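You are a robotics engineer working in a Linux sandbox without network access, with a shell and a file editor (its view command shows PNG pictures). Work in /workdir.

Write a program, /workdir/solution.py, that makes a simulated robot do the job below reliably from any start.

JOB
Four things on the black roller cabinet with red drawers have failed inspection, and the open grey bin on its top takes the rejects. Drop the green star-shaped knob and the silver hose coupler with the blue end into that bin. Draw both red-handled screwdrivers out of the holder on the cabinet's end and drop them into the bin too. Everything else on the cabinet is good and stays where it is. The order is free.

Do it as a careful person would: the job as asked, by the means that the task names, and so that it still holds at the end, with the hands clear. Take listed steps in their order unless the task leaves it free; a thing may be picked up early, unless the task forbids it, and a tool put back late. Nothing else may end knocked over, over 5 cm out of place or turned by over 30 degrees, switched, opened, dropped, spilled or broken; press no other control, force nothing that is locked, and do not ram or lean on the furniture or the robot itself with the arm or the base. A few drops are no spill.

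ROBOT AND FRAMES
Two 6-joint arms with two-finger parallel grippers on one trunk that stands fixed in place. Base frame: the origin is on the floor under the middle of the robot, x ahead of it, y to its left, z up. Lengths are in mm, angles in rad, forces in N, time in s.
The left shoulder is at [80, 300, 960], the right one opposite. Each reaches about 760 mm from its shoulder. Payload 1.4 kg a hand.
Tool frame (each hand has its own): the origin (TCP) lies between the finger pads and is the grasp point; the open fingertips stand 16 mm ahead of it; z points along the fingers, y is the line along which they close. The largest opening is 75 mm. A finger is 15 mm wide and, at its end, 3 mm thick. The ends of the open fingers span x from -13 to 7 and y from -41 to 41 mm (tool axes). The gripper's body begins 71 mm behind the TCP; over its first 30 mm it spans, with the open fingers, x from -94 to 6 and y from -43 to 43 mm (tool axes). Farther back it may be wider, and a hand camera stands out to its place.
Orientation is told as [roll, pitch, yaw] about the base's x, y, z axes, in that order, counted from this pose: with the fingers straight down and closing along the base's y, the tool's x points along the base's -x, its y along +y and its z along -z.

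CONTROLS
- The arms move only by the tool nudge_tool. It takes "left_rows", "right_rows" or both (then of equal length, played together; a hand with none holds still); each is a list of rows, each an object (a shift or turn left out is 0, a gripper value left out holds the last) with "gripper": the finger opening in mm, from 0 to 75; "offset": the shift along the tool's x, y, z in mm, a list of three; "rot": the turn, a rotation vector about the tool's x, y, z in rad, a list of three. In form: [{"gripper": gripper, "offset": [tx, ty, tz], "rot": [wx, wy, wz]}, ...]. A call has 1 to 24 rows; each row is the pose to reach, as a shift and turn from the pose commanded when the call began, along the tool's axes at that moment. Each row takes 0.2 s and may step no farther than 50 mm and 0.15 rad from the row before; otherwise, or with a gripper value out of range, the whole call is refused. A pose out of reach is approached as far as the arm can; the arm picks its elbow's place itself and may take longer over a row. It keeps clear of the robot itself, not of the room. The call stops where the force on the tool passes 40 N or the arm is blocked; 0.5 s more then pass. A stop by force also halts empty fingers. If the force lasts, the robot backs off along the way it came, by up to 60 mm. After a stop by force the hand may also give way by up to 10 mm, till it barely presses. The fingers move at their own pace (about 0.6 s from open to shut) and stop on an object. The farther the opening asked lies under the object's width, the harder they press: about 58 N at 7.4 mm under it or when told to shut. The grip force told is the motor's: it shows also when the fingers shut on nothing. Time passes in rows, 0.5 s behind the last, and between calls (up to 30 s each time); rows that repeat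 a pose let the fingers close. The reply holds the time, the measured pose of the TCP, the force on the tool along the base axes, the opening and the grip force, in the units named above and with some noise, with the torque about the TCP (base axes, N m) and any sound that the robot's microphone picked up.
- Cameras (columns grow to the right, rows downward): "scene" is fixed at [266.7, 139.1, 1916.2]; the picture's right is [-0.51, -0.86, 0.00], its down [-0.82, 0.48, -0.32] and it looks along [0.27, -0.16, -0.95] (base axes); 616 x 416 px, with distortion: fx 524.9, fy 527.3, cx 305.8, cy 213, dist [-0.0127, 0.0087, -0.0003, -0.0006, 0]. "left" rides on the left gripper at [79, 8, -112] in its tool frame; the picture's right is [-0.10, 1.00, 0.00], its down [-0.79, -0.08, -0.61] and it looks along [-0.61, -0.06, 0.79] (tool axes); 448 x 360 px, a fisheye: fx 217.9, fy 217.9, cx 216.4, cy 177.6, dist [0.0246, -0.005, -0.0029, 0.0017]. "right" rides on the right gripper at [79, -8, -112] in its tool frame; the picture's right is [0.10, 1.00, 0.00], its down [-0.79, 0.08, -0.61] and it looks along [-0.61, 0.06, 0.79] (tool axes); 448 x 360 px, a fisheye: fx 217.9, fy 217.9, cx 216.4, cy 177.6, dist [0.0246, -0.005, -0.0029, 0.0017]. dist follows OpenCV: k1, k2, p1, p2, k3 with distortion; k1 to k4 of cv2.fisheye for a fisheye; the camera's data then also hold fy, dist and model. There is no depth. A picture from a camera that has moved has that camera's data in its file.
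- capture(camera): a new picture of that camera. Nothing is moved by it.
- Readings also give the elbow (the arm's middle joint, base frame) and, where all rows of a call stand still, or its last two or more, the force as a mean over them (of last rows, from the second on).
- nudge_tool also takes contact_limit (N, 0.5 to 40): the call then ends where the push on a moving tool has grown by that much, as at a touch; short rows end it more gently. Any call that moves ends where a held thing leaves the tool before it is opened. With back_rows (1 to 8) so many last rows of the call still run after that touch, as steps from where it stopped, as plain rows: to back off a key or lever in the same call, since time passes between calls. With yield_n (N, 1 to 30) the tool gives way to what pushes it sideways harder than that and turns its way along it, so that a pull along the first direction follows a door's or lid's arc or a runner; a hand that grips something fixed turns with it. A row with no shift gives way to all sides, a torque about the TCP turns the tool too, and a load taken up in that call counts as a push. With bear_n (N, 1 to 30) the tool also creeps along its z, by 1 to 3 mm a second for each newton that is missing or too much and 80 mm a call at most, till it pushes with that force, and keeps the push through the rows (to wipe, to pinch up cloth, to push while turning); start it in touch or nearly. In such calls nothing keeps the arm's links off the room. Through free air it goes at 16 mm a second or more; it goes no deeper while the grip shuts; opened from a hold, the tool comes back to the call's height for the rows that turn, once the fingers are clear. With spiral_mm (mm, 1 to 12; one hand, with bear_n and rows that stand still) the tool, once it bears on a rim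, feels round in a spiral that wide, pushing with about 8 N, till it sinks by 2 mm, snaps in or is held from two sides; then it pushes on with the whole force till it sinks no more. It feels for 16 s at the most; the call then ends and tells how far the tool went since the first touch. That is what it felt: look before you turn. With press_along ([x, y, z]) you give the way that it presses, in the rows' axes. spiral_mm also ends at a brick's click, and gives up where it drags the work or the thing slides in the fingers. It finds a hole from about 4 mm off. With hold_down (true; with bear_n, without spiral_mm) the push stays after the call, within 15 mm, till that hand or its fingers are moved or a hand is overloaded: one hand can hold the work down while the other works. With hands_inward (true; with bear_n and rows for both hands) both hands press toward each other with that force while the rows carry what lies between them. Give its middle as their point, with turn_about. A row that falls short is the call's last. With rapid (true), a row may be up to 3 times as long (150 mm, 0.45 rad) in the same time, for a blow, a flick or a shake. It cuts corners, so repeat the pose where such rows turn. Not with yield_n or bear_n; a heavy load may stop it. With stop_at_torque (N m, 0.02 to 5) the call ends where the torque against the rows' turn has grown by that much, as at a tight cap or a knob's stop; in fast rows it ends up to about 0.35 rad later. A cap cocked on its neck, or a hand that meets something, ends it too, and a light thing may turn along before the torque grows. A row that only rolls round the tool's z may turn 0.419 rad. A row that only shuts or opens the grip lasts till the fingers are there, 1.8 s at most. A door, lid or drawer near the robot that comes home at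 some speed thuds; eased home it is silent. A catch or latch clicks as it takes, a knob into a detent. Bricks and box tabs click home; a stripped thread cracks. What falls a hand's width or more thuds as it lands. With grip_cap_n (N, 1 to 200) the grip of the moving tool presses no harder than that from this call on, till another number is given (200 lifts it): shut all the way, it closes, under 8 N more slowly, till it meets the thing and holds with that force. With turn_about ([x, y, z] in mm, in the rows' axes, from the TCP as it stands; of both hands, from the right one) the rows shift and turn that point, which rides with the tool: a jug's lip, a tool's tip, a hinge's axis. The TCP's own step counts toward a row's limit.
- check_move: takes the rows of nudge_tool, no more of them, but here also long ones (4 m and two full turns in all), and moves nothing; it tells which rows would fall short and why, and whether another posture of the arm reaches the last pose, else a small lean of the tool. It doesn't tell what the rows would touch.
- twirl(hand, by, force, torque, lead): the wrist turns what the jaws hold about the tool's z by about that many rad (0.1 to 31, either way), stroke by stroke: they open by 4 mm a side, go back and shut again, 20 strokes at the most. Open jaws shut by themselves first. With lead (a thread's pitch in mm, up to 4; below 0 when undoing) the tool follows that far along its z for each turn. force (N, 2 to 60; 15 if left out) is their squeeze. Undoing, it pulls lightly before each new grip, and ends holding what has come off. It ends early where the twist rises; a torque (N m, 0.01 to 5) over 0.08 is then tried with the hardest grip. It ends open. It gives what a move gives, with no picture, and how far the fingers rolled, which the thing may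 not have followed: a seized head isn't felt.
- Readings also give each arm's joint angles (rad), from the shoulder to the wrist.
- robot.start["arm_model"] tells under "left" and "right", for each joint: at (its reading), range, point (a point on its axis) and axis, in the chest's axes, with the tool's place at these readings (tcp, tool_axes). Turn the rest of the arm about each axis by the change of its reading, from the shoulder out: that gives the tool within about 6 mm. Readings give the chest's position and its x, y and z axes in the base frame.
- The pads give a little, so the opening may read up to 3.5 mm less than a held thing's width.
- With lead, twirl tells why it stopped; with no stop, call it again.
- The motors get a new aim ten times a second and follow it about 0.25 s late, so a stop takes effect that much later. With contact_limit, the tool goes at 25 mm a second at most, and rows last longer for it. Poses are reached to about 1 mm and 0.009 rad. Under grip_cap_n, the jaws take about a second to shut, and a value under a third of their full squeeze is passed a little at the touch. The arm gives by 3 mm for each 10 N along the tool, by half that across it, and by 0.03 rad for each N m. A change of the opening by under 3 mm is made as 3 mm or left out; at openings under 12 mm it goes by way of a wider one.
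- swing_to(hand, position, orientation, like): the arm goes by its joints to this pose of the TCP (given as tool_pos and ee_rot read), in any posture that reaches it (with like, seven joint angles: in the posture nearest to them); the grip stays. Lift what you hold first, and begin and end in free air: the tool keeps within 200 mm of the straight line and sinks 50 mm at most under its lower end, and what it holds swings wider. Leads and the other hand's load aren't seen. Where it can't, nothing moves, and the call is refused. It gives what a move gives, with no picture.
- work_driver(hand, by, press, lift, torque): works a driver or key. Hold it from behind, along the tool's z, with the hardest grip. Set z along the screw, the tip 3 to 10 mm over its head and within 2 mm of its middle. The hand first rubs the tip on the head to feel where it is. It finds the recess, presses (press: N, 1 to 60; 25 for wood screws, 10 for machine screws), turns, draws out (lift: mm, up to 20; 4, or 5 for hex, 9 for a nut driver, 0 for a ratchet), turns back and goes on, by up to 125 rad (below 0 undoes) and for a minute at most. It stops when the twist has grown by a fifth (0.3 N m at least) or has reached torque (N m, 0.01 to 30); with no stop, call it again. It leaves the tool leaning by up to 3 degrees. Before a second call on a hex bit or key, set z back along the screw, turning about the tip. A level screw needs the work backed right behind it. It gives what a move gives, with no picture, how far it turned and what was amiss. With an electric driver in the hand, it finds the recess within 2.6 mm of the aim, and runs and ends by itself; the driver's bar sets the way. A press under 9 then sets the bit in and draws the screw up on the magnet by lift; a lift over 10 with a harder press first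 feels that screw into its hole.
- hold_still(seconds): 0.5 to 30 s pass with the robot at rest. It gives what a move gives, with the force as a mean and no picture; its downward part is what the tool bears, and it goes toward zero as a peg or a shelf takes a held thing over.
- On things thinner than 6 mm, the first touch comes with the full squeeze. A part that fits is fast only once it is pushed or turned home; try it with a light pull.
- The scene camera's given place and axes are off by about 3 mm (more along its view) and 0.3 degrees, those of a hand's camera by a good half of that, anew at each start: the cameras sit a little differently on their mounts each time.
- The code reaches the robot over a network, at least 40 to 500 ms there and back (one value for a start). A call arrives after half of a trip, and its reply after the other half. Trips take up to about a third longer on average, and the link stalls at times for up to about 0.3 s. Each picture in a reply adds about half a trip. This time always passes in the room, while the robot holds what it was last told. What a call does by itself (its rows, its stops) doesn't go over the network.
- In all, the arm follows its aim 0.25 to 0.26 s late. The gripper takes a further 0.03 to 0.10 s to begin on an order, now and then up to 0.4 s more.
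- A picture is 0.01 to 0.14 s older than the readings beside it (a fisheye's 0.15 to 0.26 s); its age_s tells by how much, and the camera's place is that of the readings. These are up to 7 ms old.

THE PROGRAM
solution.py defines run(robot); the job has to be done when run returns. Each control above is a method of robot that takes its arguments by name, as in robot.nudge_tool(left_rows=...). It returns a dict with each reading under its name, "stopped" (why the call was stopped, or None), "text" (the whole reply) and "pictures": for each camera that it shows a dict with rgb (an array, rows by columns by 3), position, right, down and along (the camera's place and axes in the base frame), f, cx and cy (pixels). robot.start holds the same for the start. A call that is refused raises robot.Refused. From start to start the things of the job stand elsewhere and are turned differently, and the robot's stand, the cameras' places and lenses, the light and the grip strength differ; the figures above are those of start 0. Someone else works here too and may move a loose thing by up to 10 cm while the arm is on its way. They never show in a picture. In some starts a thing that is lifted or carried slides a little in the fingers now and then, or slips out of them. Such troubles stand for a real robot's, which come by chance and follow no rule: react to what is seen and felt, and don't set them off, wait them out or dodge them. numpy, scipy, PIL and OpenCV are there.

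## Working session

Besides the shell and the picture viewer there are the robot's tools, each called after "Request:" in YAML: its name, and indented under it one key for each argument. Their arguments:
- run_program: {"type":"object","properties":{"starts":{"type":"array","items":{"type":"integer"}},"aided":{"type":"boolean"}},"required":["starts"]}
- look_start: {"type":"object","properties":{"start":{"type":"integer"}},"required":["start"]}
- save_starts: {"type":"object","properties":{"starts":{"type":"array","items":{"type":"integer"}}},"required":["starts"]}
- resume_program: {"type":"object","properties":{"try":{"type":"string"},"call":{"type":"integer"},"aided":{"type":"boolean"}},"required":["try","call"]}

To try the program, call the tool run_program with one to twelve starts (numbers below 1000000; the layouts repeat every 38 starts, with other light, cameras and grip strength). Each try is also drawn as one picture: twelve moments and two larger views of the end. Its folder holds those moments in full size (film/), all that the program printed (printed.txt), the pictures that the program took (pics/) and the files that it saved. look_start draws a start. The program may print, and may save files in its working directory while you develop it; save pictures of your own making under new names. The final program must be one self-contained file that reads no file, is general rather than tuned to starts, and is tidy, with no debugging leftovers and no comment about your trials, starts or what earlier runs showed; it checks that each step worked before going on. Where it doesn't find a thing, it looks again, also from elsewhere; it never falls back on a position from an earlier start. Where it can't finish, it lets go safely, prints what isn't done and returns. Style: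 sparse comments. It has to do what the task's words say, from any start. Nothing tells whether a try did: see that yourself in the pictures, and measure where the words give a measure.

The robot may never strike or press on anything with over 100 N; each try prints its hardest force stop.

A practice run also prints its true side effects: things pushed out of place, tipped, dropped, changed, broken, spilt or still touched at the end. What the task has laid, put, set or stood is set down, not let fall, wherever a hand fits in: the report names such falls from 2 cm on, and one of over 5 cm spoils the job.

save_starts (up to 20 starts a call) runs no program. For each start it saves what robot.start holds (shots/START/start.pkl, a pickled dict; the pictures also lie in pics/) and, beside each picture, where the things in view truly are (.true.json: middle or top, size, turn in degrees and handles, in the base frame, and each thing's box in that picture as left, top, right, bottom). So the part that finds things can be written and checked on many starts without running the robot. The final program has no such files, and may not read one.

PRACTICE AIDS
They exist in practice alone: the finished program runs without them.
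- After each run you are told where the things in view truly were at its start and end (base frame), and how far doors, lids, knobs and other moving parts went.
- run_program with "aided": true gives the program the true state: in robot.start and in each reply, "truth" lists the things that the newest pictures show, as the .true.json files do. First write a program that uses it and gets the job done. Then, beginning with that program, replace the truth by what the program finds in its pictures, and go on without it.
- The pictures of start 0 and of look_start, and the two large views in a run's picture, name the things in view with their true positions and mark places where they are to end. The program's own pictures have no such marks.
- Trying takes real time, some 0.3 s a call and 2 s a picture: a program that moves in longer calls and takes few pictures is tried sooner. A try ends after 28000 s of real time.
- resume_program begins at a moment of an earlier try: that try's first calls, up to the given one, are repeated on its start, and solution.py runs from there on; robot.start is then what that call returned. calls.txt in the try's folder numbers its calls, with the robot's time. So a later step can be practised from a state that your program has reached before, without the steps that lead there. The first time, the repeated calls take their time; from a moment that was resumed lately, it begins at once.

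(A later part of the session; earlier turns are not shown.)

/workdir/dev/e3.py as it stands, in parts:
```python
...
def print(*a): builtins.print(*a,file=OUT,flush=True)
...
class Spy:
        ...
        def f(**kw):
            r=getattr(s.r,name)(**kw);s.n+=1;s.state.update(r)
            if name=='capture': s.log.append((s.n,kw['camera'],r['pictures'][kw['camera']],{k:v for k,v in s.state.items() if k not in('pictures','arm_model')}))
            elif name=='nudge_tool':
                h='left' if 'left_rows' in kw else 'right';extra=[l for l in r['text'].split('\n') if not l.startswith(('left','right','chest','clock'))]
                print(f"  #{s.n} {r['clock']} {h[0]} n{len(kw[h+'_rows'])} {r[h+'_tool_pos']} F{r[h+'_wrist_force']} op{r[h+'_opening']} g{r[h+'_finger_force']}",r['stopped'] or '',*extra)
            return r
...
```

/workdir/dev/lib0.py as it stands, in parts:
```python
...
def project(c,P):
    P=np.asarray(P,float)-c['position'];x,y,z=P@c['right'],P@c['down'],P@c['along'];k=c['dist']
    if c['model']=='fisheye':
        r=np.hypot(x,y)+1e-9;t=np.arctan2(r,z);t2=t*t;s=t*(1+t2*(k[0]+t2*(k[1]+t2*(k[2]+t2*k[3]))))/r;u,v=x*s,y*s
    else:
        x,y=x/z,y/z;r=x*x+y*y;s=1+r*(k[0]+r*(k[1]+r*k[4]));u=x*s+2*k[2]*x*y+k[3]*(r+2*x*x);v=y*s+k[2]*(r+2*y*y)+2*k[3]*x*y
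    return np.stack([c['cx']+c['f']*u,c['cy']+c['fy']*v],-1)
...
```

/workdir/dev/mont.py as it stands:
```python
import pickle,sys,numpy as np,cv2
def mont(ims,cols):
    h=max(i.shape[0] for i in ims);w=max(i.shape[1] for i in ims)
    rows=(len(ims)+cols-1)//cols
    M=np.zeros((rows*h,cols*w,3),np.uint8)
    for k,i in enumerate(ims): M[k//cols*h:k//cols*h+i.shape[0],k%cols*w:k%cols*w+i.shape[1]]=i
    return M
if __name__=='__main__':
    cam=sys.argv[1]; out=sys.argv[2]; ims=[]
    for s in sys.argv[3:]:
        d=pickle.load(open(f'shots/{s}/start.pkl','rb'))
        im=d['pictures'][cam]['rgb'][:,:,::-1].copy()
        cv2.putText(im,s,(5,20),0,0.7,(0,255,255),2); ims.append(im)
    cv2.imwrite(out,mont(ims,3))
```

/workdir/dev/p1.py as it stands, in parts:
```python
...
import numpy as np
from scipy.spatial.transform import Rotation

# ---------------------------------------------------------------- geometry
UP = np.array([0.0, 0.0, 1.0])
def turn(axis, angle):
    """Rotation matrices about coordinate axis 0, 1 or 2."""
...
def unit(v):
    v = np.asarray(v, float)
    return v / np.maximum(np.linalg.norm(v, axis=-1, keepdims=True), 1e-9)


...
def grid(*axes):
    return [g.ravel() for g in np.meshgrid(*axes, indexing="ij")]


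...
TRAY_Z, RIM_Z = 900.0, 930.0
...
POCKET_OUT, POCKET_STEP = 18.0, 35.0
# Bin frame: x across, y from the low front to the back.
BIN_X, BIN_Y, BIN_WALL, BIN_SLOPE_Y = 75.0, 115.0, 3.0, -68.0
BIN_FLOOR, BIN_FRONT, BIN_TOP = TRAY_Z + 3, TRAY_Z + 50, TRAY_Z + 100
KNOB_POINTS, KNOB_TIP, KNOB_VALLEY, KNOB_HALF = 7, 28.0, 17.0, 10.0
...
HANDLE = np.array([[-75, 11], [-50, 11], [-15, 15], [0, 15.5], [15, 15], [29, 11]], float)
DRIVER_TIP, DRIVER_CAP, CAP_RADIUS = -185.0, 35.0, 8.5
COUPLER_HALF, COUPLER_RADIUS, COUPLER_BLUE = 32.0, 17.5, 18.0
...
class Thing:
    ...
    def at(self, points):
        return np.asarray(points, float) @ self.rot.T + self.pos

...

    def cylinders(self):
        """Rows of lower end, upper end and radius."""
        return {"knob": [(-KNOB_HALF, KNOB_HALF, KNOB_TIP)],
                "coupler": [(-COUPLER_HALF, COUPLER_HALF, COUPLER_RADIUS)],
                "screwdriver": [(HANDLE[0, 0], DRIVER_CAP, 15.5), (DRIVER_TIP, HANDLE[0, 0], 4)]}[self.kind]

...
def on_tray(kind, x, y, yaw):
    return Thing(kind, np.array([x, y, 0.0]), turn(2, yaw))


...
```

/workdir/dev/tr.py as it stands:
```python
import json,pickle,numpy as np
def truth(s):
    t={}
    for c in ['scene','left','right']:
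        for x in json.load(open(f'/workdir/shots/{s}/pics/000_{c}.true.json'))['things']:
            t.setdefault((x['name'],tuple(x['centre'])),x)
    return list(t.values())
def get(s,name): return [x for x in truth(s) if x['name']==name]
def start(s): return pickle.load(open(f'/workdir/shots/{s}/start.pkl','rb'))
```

View /workdir/view/a.png

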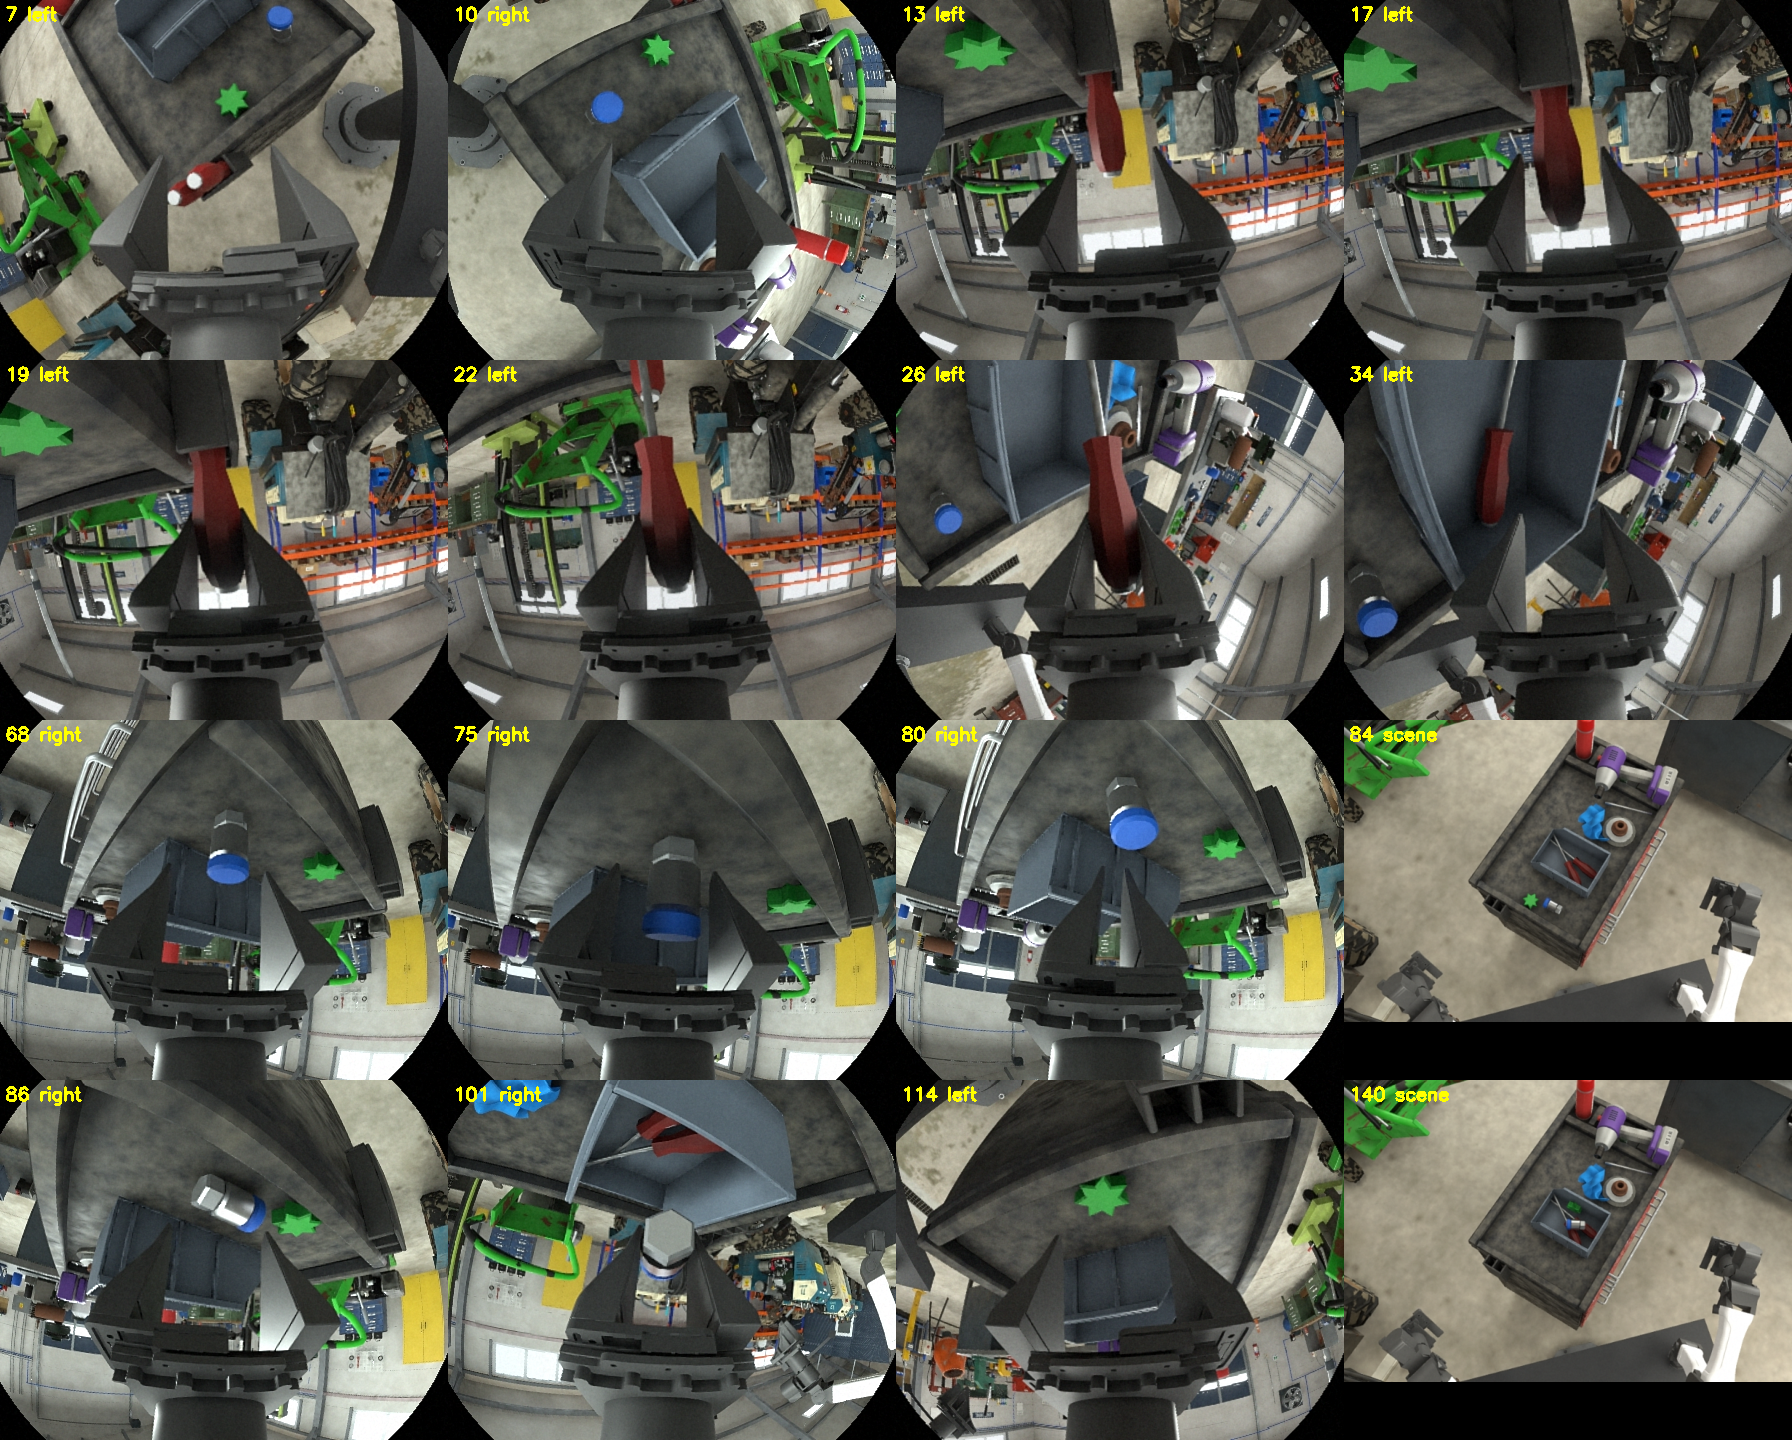

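```bash
cd /workdir/dev && cat > t_col.py <<'E'
import numpy as np,cv2,pickle,glob
from tr import *
from lib0 import project,rz
rows={}
def samp(p,P):
    uv=project(p,np.array(P,float));im=cv2.GaussianBlur(p['rgb'],(0,0),.7)
    ok=(uv[:,0]>1)&(uv[:,1]>1)&(uv[:,0]<im.shape[1]-2)&(uv[:,1]<im.shape[0]-2)
    uv=np.rint(uv[ok]).astype(int);return np.median(im[uv[:,1],uv[:,0]].astype(float),0) if len(uv) else None
g=np.array([(x,y,0) for x in(-4,0,4) for y in(-4,0,4)])
for s in range(38):
    p=start(s)['pictures']['scene']
    out=[]
    for n,off,sc in(('star knob',10,1),('quick coupler',32,1),('order bin',-47,8)):
        c=np.array(get(s,n)[0]['centre'])+[0,0,off];out.append(samp(p,c+g*sc))
    r=get(s,'shop rag');out.append(samp(p,np.array(r[0]['centre'])+[0,0,10]+g*3) if r else None)
    c=(np.array(get(s,'star knob')[0]['centre'])+get(s,'quick coupler')[0]['centre'])/2;c[2]=900;out.append(samp(p,c+g*3))
    print(s,*[None if o is None else o.astype(int) for o in out])
E
python3 t_col.py
cat > t_maps.py <<'E'
import numpy as np,cv2,pickle,sys
from tr import *
from mont import mont
ims=[]
L=pickle.load(open('../runs/006_start27/log.pkl','rb'))
P=[start(s)['pictures']['scene'] for s in (0,4,21)]+[p for k,c,p,r in L if k in(7,10,26)]
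for p in P:
    im=cv2.GaussianBlur(p['rgb'].astype(np.float32),(0,0),1.0);r,g,b=im.transpose(2,0,1)
    ch=(b-r)/(b+r+20)
    ims.append(cv2.applyColorMap(np.clip((ch+.1)/.4*255,0,255).astype(np.uint8),cv2.COLORMAP_JET))
cv2.imwrite('../view/a.png',mont(ims,3))
E
python3 t_maps.py
```

```text
0 [ 59 137  60] [ 53 102 194] [68 73 78] [ 34  95 147] [45 43 39]
1 [ 56 135  59] [ 53  97 182] [63 66 71] [ 27  90 142] [50 49 45]
2 [ 86 199 100] [ 75 133 249] [102 112 129] [ 42 140 232] [72 72 71]
3 [ 55 141  66] [ 44  87 179] [65 72 82] [ 29  96 163] [46 47 46]
4 [ 64 169  74] [ 51 100 193] [68 75 82] None [58 62 56]
5 [ 81 179  74] [ 68 115 198] [96 94 94] [ 37 109 160] [81 72 62]
6 [ 52 136  61] [ 53 107 213] [56 62 71] [ 27  88 144] [86 84 82]
7 [ 57 138  61] [ 53 101 195] [68 72 78] [ 30  99 163] [59 57 53]
8 [ 99 217 120] [ 89 146 246] [116 129 149] [ 39 126 212] [100 100 103]
9 [ 64 156  67] [ 53 101 190] [74 80 87] None [63 60 53]
10 [ 62 157  67] [ 58 110 199] [80 87 90] [ 37 113 173] [83 82 71]
11 [ 72 173  80] [ 61 114 215] [ 88  93 102] [ 41 128 200] [70 68 64]
12 [ 72 174  83] [ 62 125 237] [ 87  96 108] [ 38 119 194] [74 74 73]
13 [ 92 222 102] [ 75 136 247] [ 97 105 112] [ 40 128 200] [95 94 88]
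14 [ 72 166  72] [ 54  98 179] [65 70 74] None [66 64 57]
15 [ 85 187  85] [ 68 115 215] [102 104 111] [ 42 123 193] [91 82 76]
16 [ 91 205  98] [ 75 136 246] [104 112 122] [ 44 134 212] [87 84 79]
17 [ 73 173  85] [ 54 105 207] [77 86 97] [ 41 123 199] [65 64 61]
18 [ 73 181  83] [ 56 109 208] [80 88 97] [ 33 117 188] [71 71 67]
19 [ 71 178  76] [ 51 101 189] [77 82 87] [ 35 104 166] [88 83 75]
20 [ 92 206  95] [ 77 135 240] [112 118 126] [ 48 146 223] [80 81 73]
21 [ 57 147  69] [ 48 103 201] [60 69 77] [ 26  98 162] [55 56 55]
22 [ 58 146  68] [ 51  99 196] [74 82 94] None [59 59 57]
23 [ 71 177  82] [ 68 133 254] [ 83  93 104] [ 36 122 202] [61 63 63]
24 [ 79 178  85] [ 74 137 250] [101 108 116] [ 47 144 222] [75 72 67]
25 [ 80 186  86] [ 72 122 225] [ 98 103 113] [ 35 110 179] [67 65 61]
26 [ 81 182  86] [ 69 119 217] [100 106 114] [ 46 128 198] [77 74 70]
27 [ 73 173  77] [ 56 104 193] [84 92 96] [ 34 116 179] [75 73 66]
28 [ 78 191  93] [ 62 123 236] [ 82  91 105] None [73 73 73]
29 [ 67 162  73] [ 55 105 203] [81 89 97] [ 38 122 193] [49 49 48]
30 [ 74 171  79] [ 72 121 221] [71 76 82] [ 26  90 149] [94 89 84]
31 [ 65 156  61] [ 53  97 176] [77 77 80] [ 38 104 157] [66 59 50]
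32 [ 56 150  62] [ 47  96 186] [61 66 70] [ 23  84 140] [56 54 49]
33 [ 66 160  74] [ 58 111 210] [ 87  93 104] [ 39 119 188] [73 70 67]
34 [ 82 180  75] [ 61 102 181] [91 88 90] [ 35 108 161] [88 77 67]
35 [ 73 181  74] [ 56 108 200] [67 68 71] [ 31  99 155] [85 78 70]
36 [ 63 163  73] [ 61 123 241] [73 81 90] [ 39 110 183] [52 54 52]
37 [ 58 153  73] [ 52 106 211] [69 79 92] [ 34 108 182] [61 63 64]
```

View /workdir/view/a.png

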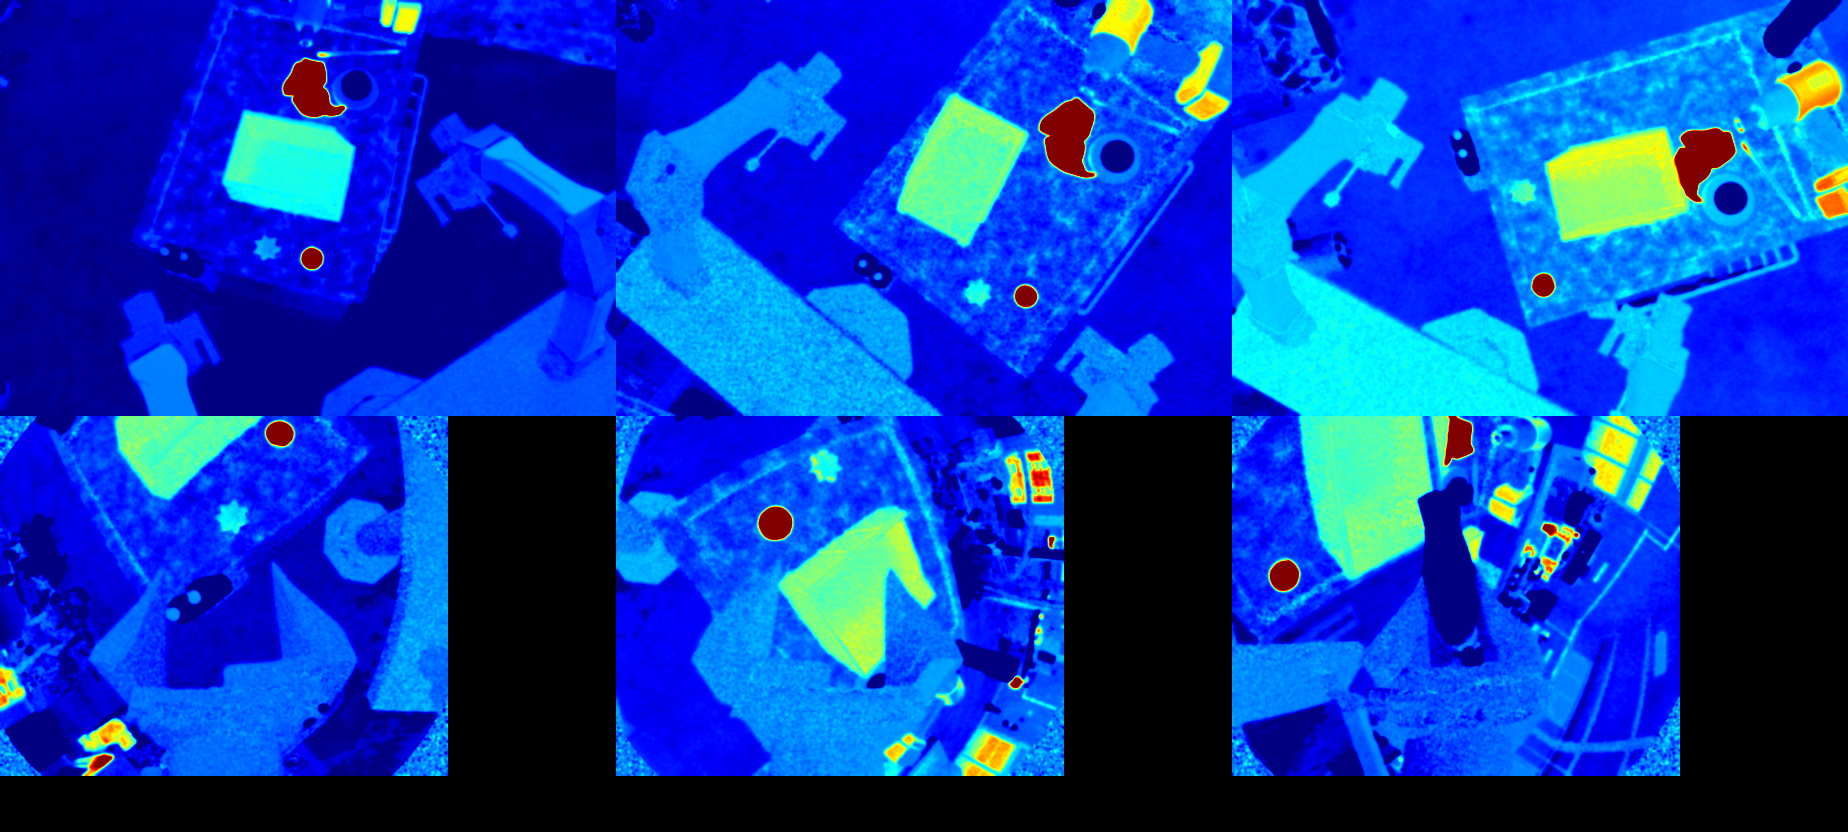

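```bash
cd /workdir/dev && python3 - <<'E'
s=open('p1.py').read()
s=s.replace("from scipy.spatial.transform import Rotation\n","from scipy.optimize import minimize\nfrom scipy.spatial.transform import Rotation\n")
s=s.replace('''    def cylinders(self):''','''    def nudged(self, twist):
        """The same thing, shifted and turned about its origin."""
        return replace(self, pos=self.pos + twist[:3], rot=cv2.Rodrigues(np.array(twist[3:], float))[0] @ self.rot)

    def cylinders(self):''')
open('p1.py','w').write(s)
E
cat > p3.py <<'E'


# ---------------------------------------------------------------- seeing

def ramp(value, low, high):
    return np.clip((value - low) / (high - low), 0, 1)


def cone(z0, r0, z1, r1):
    a = np.arange(12) * np.pi / 6
    return np.concatenate([np.c_[r * np.cos(a), r * np.sin(a), z + 0 * a] for z, r in ((z0, r0), (z1, r1))])


def star_point(k):
    a, r = (k + np.array([0, -0.5, 0, 0.5])) * 2 * np.pi / KNOB_POINTS, np.array([0, KNOB_VALLEY, KNOB_TIP, KNOB_VALLEY])
    return np.concatenate([np.c_[r * np.cos(a), r * np.sin(a), z + 0 * a] for z in (-KNOB_HALF, KNOB_HALF)])


def bin_blocks():
    xs, ys = np.linspace(-1, 1, 4), [-BIN_Y, BIN_SLOPE_Y, -7, 54, BIN_Y]
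    for i, j, k in zip(*grid(range(3), range(4), range(2))):
        x, y, up = grid(xs[i:i + 2], ys[j:j + 2], (k / 2, k / 2 + 0.5))
        lip = (BIN_LIP * (up == 1) * (y >= BIN_SLOPE_Y))
        top = np.interp(y, [-BIN_Y, BIN_SLOPE_Y], [BIN_FRONT, BIN_TOP])
        yield np.c_[x * (BIN_X + lip), y, TRAY_Z + up * (top - TRAY_Z)]


def shapes():
    """For each kind its convex pieces, which of them show its colour, and that colour."""
    driver = [cone(*a, *b) for a, b in zip(HANDLE, HANDLE[1:])] + [cone(HANDLE[-1, 0], CAP_RADIUS, DRIVER_CAP, CAP_RADIUS)]
    red = [1] * (len(driver) - 1) + [0]
    pair = [piece + [0, side * POCKET_STEP / 2, 0] for side in (-1, 1) for piece in driver]
    coupler = [cone(-COUPLER_HALF, 15, COUPLER_BLUE, COUPLER_RADIUS - 1),
               cone(COUPLER_BLUE, COUPLER_RADIUS, COUPLER_HALF, COUPLER_RADIUS)]
    blocks = list(bin_blocks())
    return {"knob": (np.array([star_point(k) for k in range(KNOB_POINTS)]), [1] * KNOB_POINTS, "green"),
            "coupler": (np.array(coupler), [0, 1], "blue"),
            "screwdriver": (np.array(driver), red, "red"),
            "pair": (np.array(pair), red * 2, "red"),
            "bin": (np.array(blocks), [1] * len(blocks), "slate")}


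SHAPES = shapes()


class View:
    """A picture with its camera and its maps of colours."""

    def __init__(self, picture):
        self.pos = np.array(picture["position"], float)
        self.axes = np.array([picture["right"], picture["down"], picture["along"]], float)
        self.focal = np.array([picture["f"], picture.get("fy", picture["f"])], float)
        self.centre = np.array([picture["cx"], picture["cy"]], float)
        self.dist = np.r_[picture.get("dist", []), np.zeros(5)][:5]
        self.fisheye = picture.get("model") == "fisheye"
        rgb = cv2.GaussianBlur(picture["rgb"].astype(np.float32), (0, 0), 0.7) + 1
        height, width = rgb.shape[:2]
        self.size = np.array([width, height])
        # The dark parts of the scene and, for a hand's camera, its own gripper are neutral grey.
        grey = (rgb[-height // 4:, width // 3:-width // 4] if self.fisheye else rgb).reshape(-1, 3)
        grey = grey[(grey[:, 1] > 20) & (grey[:, 1] <= max(np.percentile(grey[:, 1], 25), 100))]
        r, g, b = np.moveaxis(rgb / np.median(grey / grey[:, 1:2], 0), -1, 0)
        cool = cv2.GaussianBlur((b - r) / (b + r + 20), (0, 0), 0.7)
        self.light = (r + g + b) / 3
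        self.vivid = (np.max([r, g, b], 0) - np.min([r, g, b], 0)) / (self.light + 20)
        self.colours = {
            "green": ramp((g - np.maximum(r, b)) / (g + 15), 0.22, 0.36),
            "blue": ramp((b - r) / (b + 15), 0.42, 0.54) * ramp((b - g) / (np.abs(b - r) + 1), 0.52, 0.6),
            "red": ramp((r - np.maximum(g, b)) / (r + 15), 0.25, 0.42) * ramp((r - g) / (np.abs(r - b) + 1), 0.76, 0.84),
            "slate": ramp(cool, 0.04, 0.09) * ramp(cool, 0.3, 0.22) * ramp((b - g) / (b + 15), 0.28, 0.2) * (b > g)}
        self.blocked = np.zeros((height, width), np.uint8)

    def project(self, points):
        x, y, z = np.moveaxis((points - self.pos) @ self.axes.T, -1, 0)
        k = self.dist
        if self.fisheye:
            off = np.hypot(x, y) + 1e-9
            angle = np.arctan2(off, z)
            s = np.minimum(angle, 1.5) ** 2
            scale = angle * (1 + s * (k[0] + s * (k[1] + s * (k[2] + s * k[3])))) / off
            u, v = x * scale, y * scale
        else:
            x, y = x / z, y / z
            s = x * x + y * y
            scale = 1 + s * (k[0] + s * (k[1] + s * k[4]))
            u = x * scale + 2 * k[2] * x * y + k[3] * (s + 2 * x * x)
            v = y * scale + 2 * k[3] * x * y + k[2] * (s + 2 * y * y)
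        return np.stack([u, v], -1) * self.focal + self.centre

    def ray(self, pixel):
        aim = np.array(pixel, float)
        for _ in range(6):
            flat = (aim - self.centre) / self.focal
            off = np.linalg.norm(flat) + 1e-9
            ray = np.r_[flat, off / np.tan(off) if self.fisheye else 1] @ self.axes
            aim += pixel - self.project(self.pos + ray)
        return unit(ray)

    def shows(self, points):
        uv = self.project(points)
        inside = np.all((uv > 2) & (uv < self.size - 3), -1)
        return inside & (unit(points - self.pos) @ self.axes[2] > 0.4)

    def sample(self, image, points):
        uv = self.project(points).astype(np.float32)
        return cv2.remap(image, uv.reshape(-1, uv.shape[-2], 2), None, cv2.INTER_LINEAR).reshape(uv.shape[:-1] + image.shape[2:])

    def block(self, pieces):
        """Mark what these convex pieces may hide."""
        for piece in pieces:
            cv2.fillConvexPoly(self.blocked, cv2.convexHull(np.rint(self.project(piece)).astype(np.int32)), 1)

    def blobs(self, colour, height):
        """Place (at the given height) and area in square mm of each patch of a colour."""
        _, _, stats, centres = cv2.connectedComponentsWithStats((self.colours[colour] > 0.5).astype(np.uint8))
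        for area, centre in zip(stats[1:, cv2.CC_STAT_AREA], centres[1:]):
            if area >= 8 and (ray := self.ray(centre))[2] < -0.25 and self.pos[2] > height:
                distance = (height - self.pos[2]) / ray[2]
                yield self.pos + distance * ray, area * (distance / self.focal[0]) ** 2


class Match:
    """Compares the outline of a thing near a given pose with its colour in one view."""

    def __init__(self, view, thing, margin, beside=()):
        pieces, _, colour = SHAPES[thing.kind]
        corners = thing.at(pieces.reshape(-1, 3))
        uv = view.project(corners)
        pad = margin * view.focal[0] / np.linalg.norm(corners - view.pos, axis=1).min()
        self.view = view
        self.low = np.clip(uv.min(0) - pad, 0, view.size - 2).astype(int)
        high = np.clip(uv.max(0) + pad, self.low + 2, view.size).astype(int)
        self.zoom = int(np.clip(240 // (high - self.low).max(), 1, 4))
        self.colour, blocked = (
            cv2.resize(image[self.low[1]:high[1], self.low[0]:high[0]].astype(np.float32), None, fx=self.zoom, fy=self.zoom)
            for image in (view.colours[colour], view.blocked))
        self.plain = (1 - self.colour) * (1 - blocked)
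        for neighbour in beside:
            free = 1 - self.paint(neighbour)
            self.colour, self.plain = self.colour * free, self.plain * free
        # A part of the thing may be hidden, so missing colour counts for less than colour found.
        self.worth = self.colour - 0.5 * self.plain

    def paint(self, thing):
        pieces, coloured, _ = SHAPES[thing.kind]
        corners = thing.at(pieces)
        uv = np.rint(16 * ((self.view.project(corners) - self.low + 0.5) * self.zoom - 0.5)).astype(np.int32)
        mask = np.zeros(self.colour.shape, np.uint8)
        for i in np.argsort(-np.linalg.norm(corners.mean(1) - self.view.pos, axis=1)):
            cv2.fillConvexPoly(mask, cv2.convexHull(uv[i]), coloured[i], shift=4)
        return mask

    def score(self, thing):
        return float(np.vdot(self.worth, self.paint(thing).astype(np.float32))) / self.zoom ** 2

    def overlap(self, thing):
        """The colour found within the outline, as a share of the outline and the colour that spills over it."""
        mask = self.paint(thing)
        reach = 2 * int(0.2 * np.sqrt(mask.sum())) + 3
        near = cv2.dilate(mask, np.ones((reach, reach), np.uint8))
        return float((self.colour * mask).sum() / ((self.colour * near).sum() + (self.plain * mask).sum() + 8 * self.zoom ** 2))


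def search(score, steps, rounds=(1, 0.4)):
    """The mix of the given steps that scores best."""
    count = len(steps)
    best = np.zeros(count)
    for size in rounds:
        simplex = best + size * np.r_[np.zeros((1, count)), np.eye(count)]
        options = {"initial_simplex": simplex, "xatol": 0.03, "fatol": np.inf, "maxfev": 45 * count}
        best = minimize(lambda mix: -score(mix @ steps), best, method="Nelder-Mead", options=options).x
    return best @ steps


def twists(shifts=(), turns=(), step=6.0, angle=0.15):
    return np.array([np.r_[step * unit(d), 0, 0, 0] for d in shifts] + [np.r_[0, 0, 0, angle * unit(d)] for d in turns])


LEVEL = ((1, 0, 0), (0, 1, 0))


def fit(views, seeds, steps, beside=(), keep=2, margin=35):
    """The pose that best explains the views, refined from the best seeds along steps(seed), and its score."""
    matches = [Match(view, seeds[0], margin, beside) for view in views]

    def score(thing):
        return sum(match.score(thing) for match in matches)

    seeds = sorted(seeds, key=score, reverse=True)[:keep]
    fits = [seed.nudged(search(lambda twist: score(seed.nudged(twist)), steps(seed))) for seed in seeds]
    best = max(fits, key=score)
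    return best, score(best)


def overlap(view, thing, beside=()):
    return Match(view, thing, 30, beside).overlap(thing)
E
sed -i 's/^BIN_X, BIN_Y, BIN_WALL, BIN_SLOPE_Y = 75.0, 115.0, 3.0, -68.0/BIN_X, BIN_Y, BIN_WALL, BIN_LIP, BIN_SLOPE_Y = 75.0, 115.0, 3.0, 4.0, -68.0/' p1.py
cat > vt.py <<'E'
import time,sys,pickle,glob
exec(''.join(open(f'/workdir/dev/{p}.py').read() for p in ('p1','p2','p3')))
from tr import truth,get,start
from mont import mont
np.set_printoptions(precision=1,suppress=True,linewidth=200)
NAME={'star knob':'knob','quick coupler':'coupler','screwdriver':'screwdriver','order bin':'bin'}
def draw(pic,things,crop=None,z=3):
    v=View(pic);im=cv2.resize(pic['rgb'][:,:,::-1],None,fx=z,fy=z,interpolation=cv2.INTER_CUBIC)
    for t in things:
        m=Match(v,t,30);mask=m.paint(t)
        for c in cv2.findContours(mask,cv2.RETR_LIST,cv2.CHAIN_APPROX_NONE)[0]:
            uv=((c[:,0]+.5)/m.zoom+m.low)*z-.5
            cv2.polylines(im,[np.rint(uv).astype(np.int32)],True,(0,255,255),1)
    if crop:
        u,w=(v.project(things[0].pos if things[0].kind!='bin' else things[0].pos+950*UP)*z).astype(int);im=cv2.getRectSubPix(im,(crop,crop),(float(u),float(w)))
    return im
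def tthings(tr):
    tr=tr['things'] if isinstance(tr,dict) else tr
    out=[]
    for x in tr:
        if x['name'] not in NAME: continue
        k=NAME[x['name']];c=np.array(x['centre']);R=turn(2,np.radians(x['yaw']))
        if k=='bin': t=on_tray(k,c[0],c[1],np.radians(x['yaw']))
        elif k=='screwdriver': t=Thing(k,c+75*UP,np.eye(3))
        else: t=Thing(k,c,R)
        t.raw=x;out.append(t)
    return out
E
cat > t1.py <<'E'
from vt import *
L=pickle.load(open('../runs/006_start27/log.pkl','rb'))
ims=[]
for k,c,p,r in L:
    if k in(5,7,10,13,17,68,75,114):
        T=tthings(r['truth']);v=View(p)
        kinds={5:['knob','coupler','screwdriver','bin'],7:['knob','coupler','screwdriver'],10:['bin'],13:['screwdriver'],17:['screwdriver'],68:['coupler'],75:['coupler'],114:['knob']}[k]
        for kind in kinds:
            TT=[t for t in T if t.kind==kind]
            t=min(TT,key=lambda t:np.linalg.norm(t.pos-v.pos));bes=[x for x in TT if x is not t]
            t0=time.time();f,sc=fit([v],[t.nudged([4,-3,0,0,0,.1])],lambda s:twists(LEVEL,[UP] if kind in('knob','bin') else []),bes)
            print(k,c,kind,f.pos-t.pos,round(np.degrees(Rotation.from_matrix(f.rot@t.rot.T).as_rotvec()[2]),1),round(overlap(v,f,bes),2),round(overlap(v,t,bes),2),f'{time.time()-t0:.2f}s')
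            ims.append(draw(p,[f]+bes,440,3 if c!='scene' else 5) if kind!='bin' else draw(p,[f],440,2 if c!='scene' else 3))
cv2.imwrite('../view/a.png',mont(ims,4))
E
python3 t1.py
```

```text
5 scene knob [-0.8 -4.1  0. ] 26.5 0.81 0.69 0.03s
5 scene coupler [-2.4 -2.7  0. ] 5.7 0.86 0.75 0.01s
5 scene screwdriver [-1.2 -4.1  0. ] 5.7 0.74 0.62 0.01s
5 scene bin [-0.5 -4.2  0. ] -0.1 0.93 0.91 0.01s
7 left knob [3.7 1.  0. ] 27.5 0.89 0.68 0.01s
7 left coupler [7.9 1.3 0. ] 5.7 0.86 0.55 0.01s
7 left screwdriver [-1.2  0.4  0. ] 5.7 0.79 0.78 0.01s
10 right bin [9.8 2.8 0. ] -1.5 0.8 0.75 0.02s
13 left screwdriver [6.3 1.9 0. ] 5.7 0.39 0.27 0.01s
17 left screwdriver [71.3 50.5  0. ] 5.7 0.7 0.22 0.01s
68 right coupler [14.5  9.1  0. ] 5.7 0.92 0.43 0.01s
75 right coupler [19.9  7.   0. ] 5.7 0.82 0.49 0.01s
114 left knob [ 3.5 -6.9  0. ] 27.2 0.8 0.58 0.01s
```

View /workdir/view/a.png

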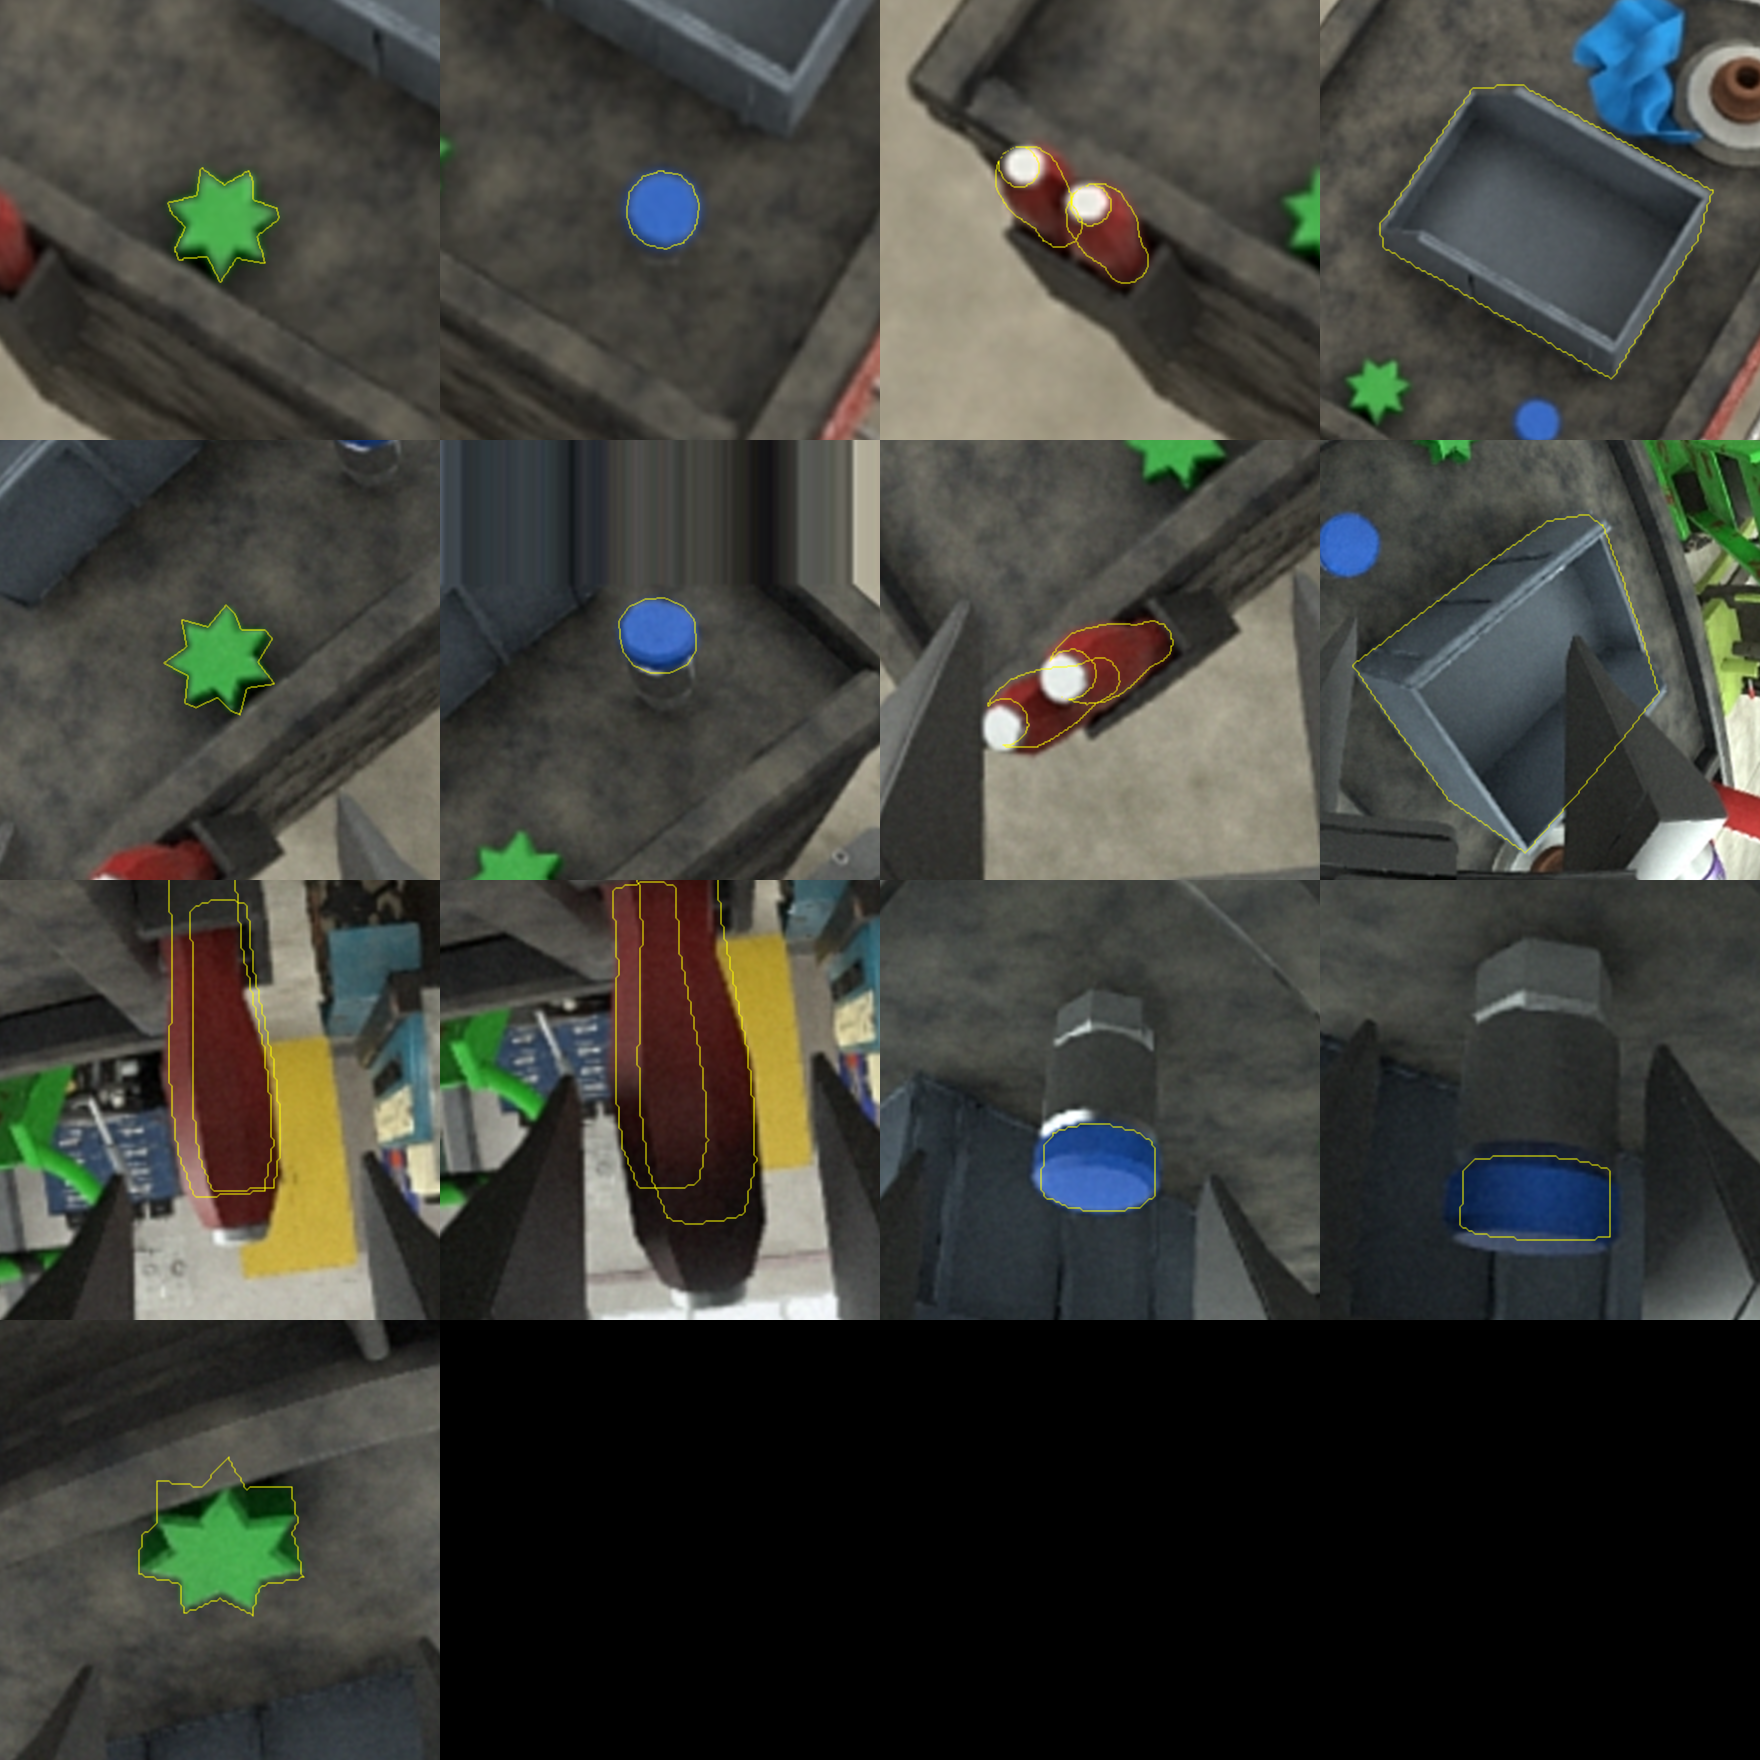

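```bash
cd /workdir/dev && cat > t2.py <<'E'
from vt import *
import copy
for run in ['005_start0','006_start4','006_start5','006_start9','006_start16','006_start21','006_start27']:
  L=pickle.load(open(f'../runs/{run}/log.pkl','rb'))
  for hand in ('left','right'):
    items=[]
    for k,c,p,r in L:
        if c!=hand: continue
        v=View(p);T=tthings(r['truth'])
        for t in T:
            if t.kind=='knob': t.rot=t.rot@turn(2,np.pi/7)
        for t in T:
            x=t.raw
            if t.kind=='screwdriver' and not(x['tilt']>88 and abs(x['centre'][2]-910)<1.5): continue
            if t.kind=='coupler' and (x['tilt']>1 or abs(x['centre'][2]-932)>1): continue
            if t.kind=='knob' and (x['tilt']>1 or abs(x['centre'][2]-910)>1): continue
            if t.kind=='bin': continue
            if not v.shows(t.pos) or r[hand+'_opening']<45: continue
            bes=[u for u in T if u.kind==t.kind and u is not t and u.raw['tilt']>88 and abs(u.raw['centre'][2]-910)<1.5]
            if bes: 
                d=bes[0].pos-t.pos
                if d[0]<0: continue
                t=Thing('pair',t.pos+d/2,turn(2,np.arctan2(d[1],d[0])-np.pi/2))
            m=Match(v,t,25)
            if m.overlap(t)>.3: items.append((k,v,v.pos.copy(),v.axes.copy(),v.focal.copy(),t,m,m.paint(t).sum()/m.zoom**2))
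    def sc(p):
        tot=0
        for k,v,pos,ax,f,t,m,a in items:
            v.pos=pos+p[:3]@ax;v.axes=cv2.Rodrigues(p[3:6].copy())[0].T@ax;v.focal=f*(1+p[6]);tot+=m.score(t)/a
        return tot
    o0=[m.overlap(t) for k,v,pos,ax,f,t,m,a in items]
    p=search(sc,np.diag([2,2,3,.005,.005,.005,.01]),(1,1,.5));sc(p)
    o1=[m.overlap(t) for k,v,pos,ax,f,t,m,a in items]
    print(run,hand,len(items),p[:3],np.degrees(p[3:6]).round(2).tolist(),round(p[6],3),np.round([np.mean(o0),np.mean(o1),np.min(o1)],2).tolist())
E
python3 t2.py
```

```text
005_start0 left 16 [  5.5   1.4 -26.3] [0.06, -2.06, -0.2] 0.068 [0.58, 0.66, 0.44]
005_start0 right 7 [ -9.4   2.2 -25.2] [1.15, 1.47, -2.56] 0.085 [0.5, 0.77, 0.59]
006_start4 left 7 [ 2.  -8.1  3.7] [-1.13, -0.63, 2.17] 0.03 [0.53, 0.63, 0.47]
006_start4 right 13 [ 1.5 -1.1  3.4] [-0.91, 0.65, 2.05] -0.01 [0.59, 0.75, 0.41]
006_start5 left 11 [-3.6  7.2 -2.6] [0.44, 0.51, -1.77] 0.029 [0.55, 0.66, 0.36]
006_start5 right 6 [-1.7  0.6 -9.6] [0.07, 0.58, -0.4] 0.015 [0.74, 0.81, 0.57]
006_start9 left 12 [  0.2  -5.  -23.2] [-1.05, 0.66, -1.91] 0.065 [0.58, 0.65, 0.37]
006_start9 right 8 [ -4.1  -3.1 -21.9] [-1.03, 1.87, -3.62] 0.075 [0.58, 0.75, 0.5]
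006_start16 left 6 [ 12.8  -7.7 -57.2] [-2.1, -2.79, 0.41] 0.171 [0.55, 0.73, 0.58]
006_start16 right 12 [ 0.7  0.5 -9.6] [-0.54, 0.35, 1.12] 0.021 [0.59, 0.69, 0.38]
006_start21 left 16 [ 3.8 -7.8 -5.4] [-2.48, 0.32, 1.77] -0.001 [0.52, 0.75, 0.59]
006_start21 right 10 [ 6.4  9.4 -1.7] [1.7, -1.2, 3.4] 0.03 [0.46, 0.7, 0.52]
006_start27 left 13 [  1.7  -5.2 -18.7] [-0.71, -0.44, 2.36] 0.039 [0.55, 0.74, 0.59]
006_start27 right 8 [-20.4  -4.   -1.8] [-0.14, 3.95, -3.52] 0.025 [0.43, 0.77, 0.57]
```

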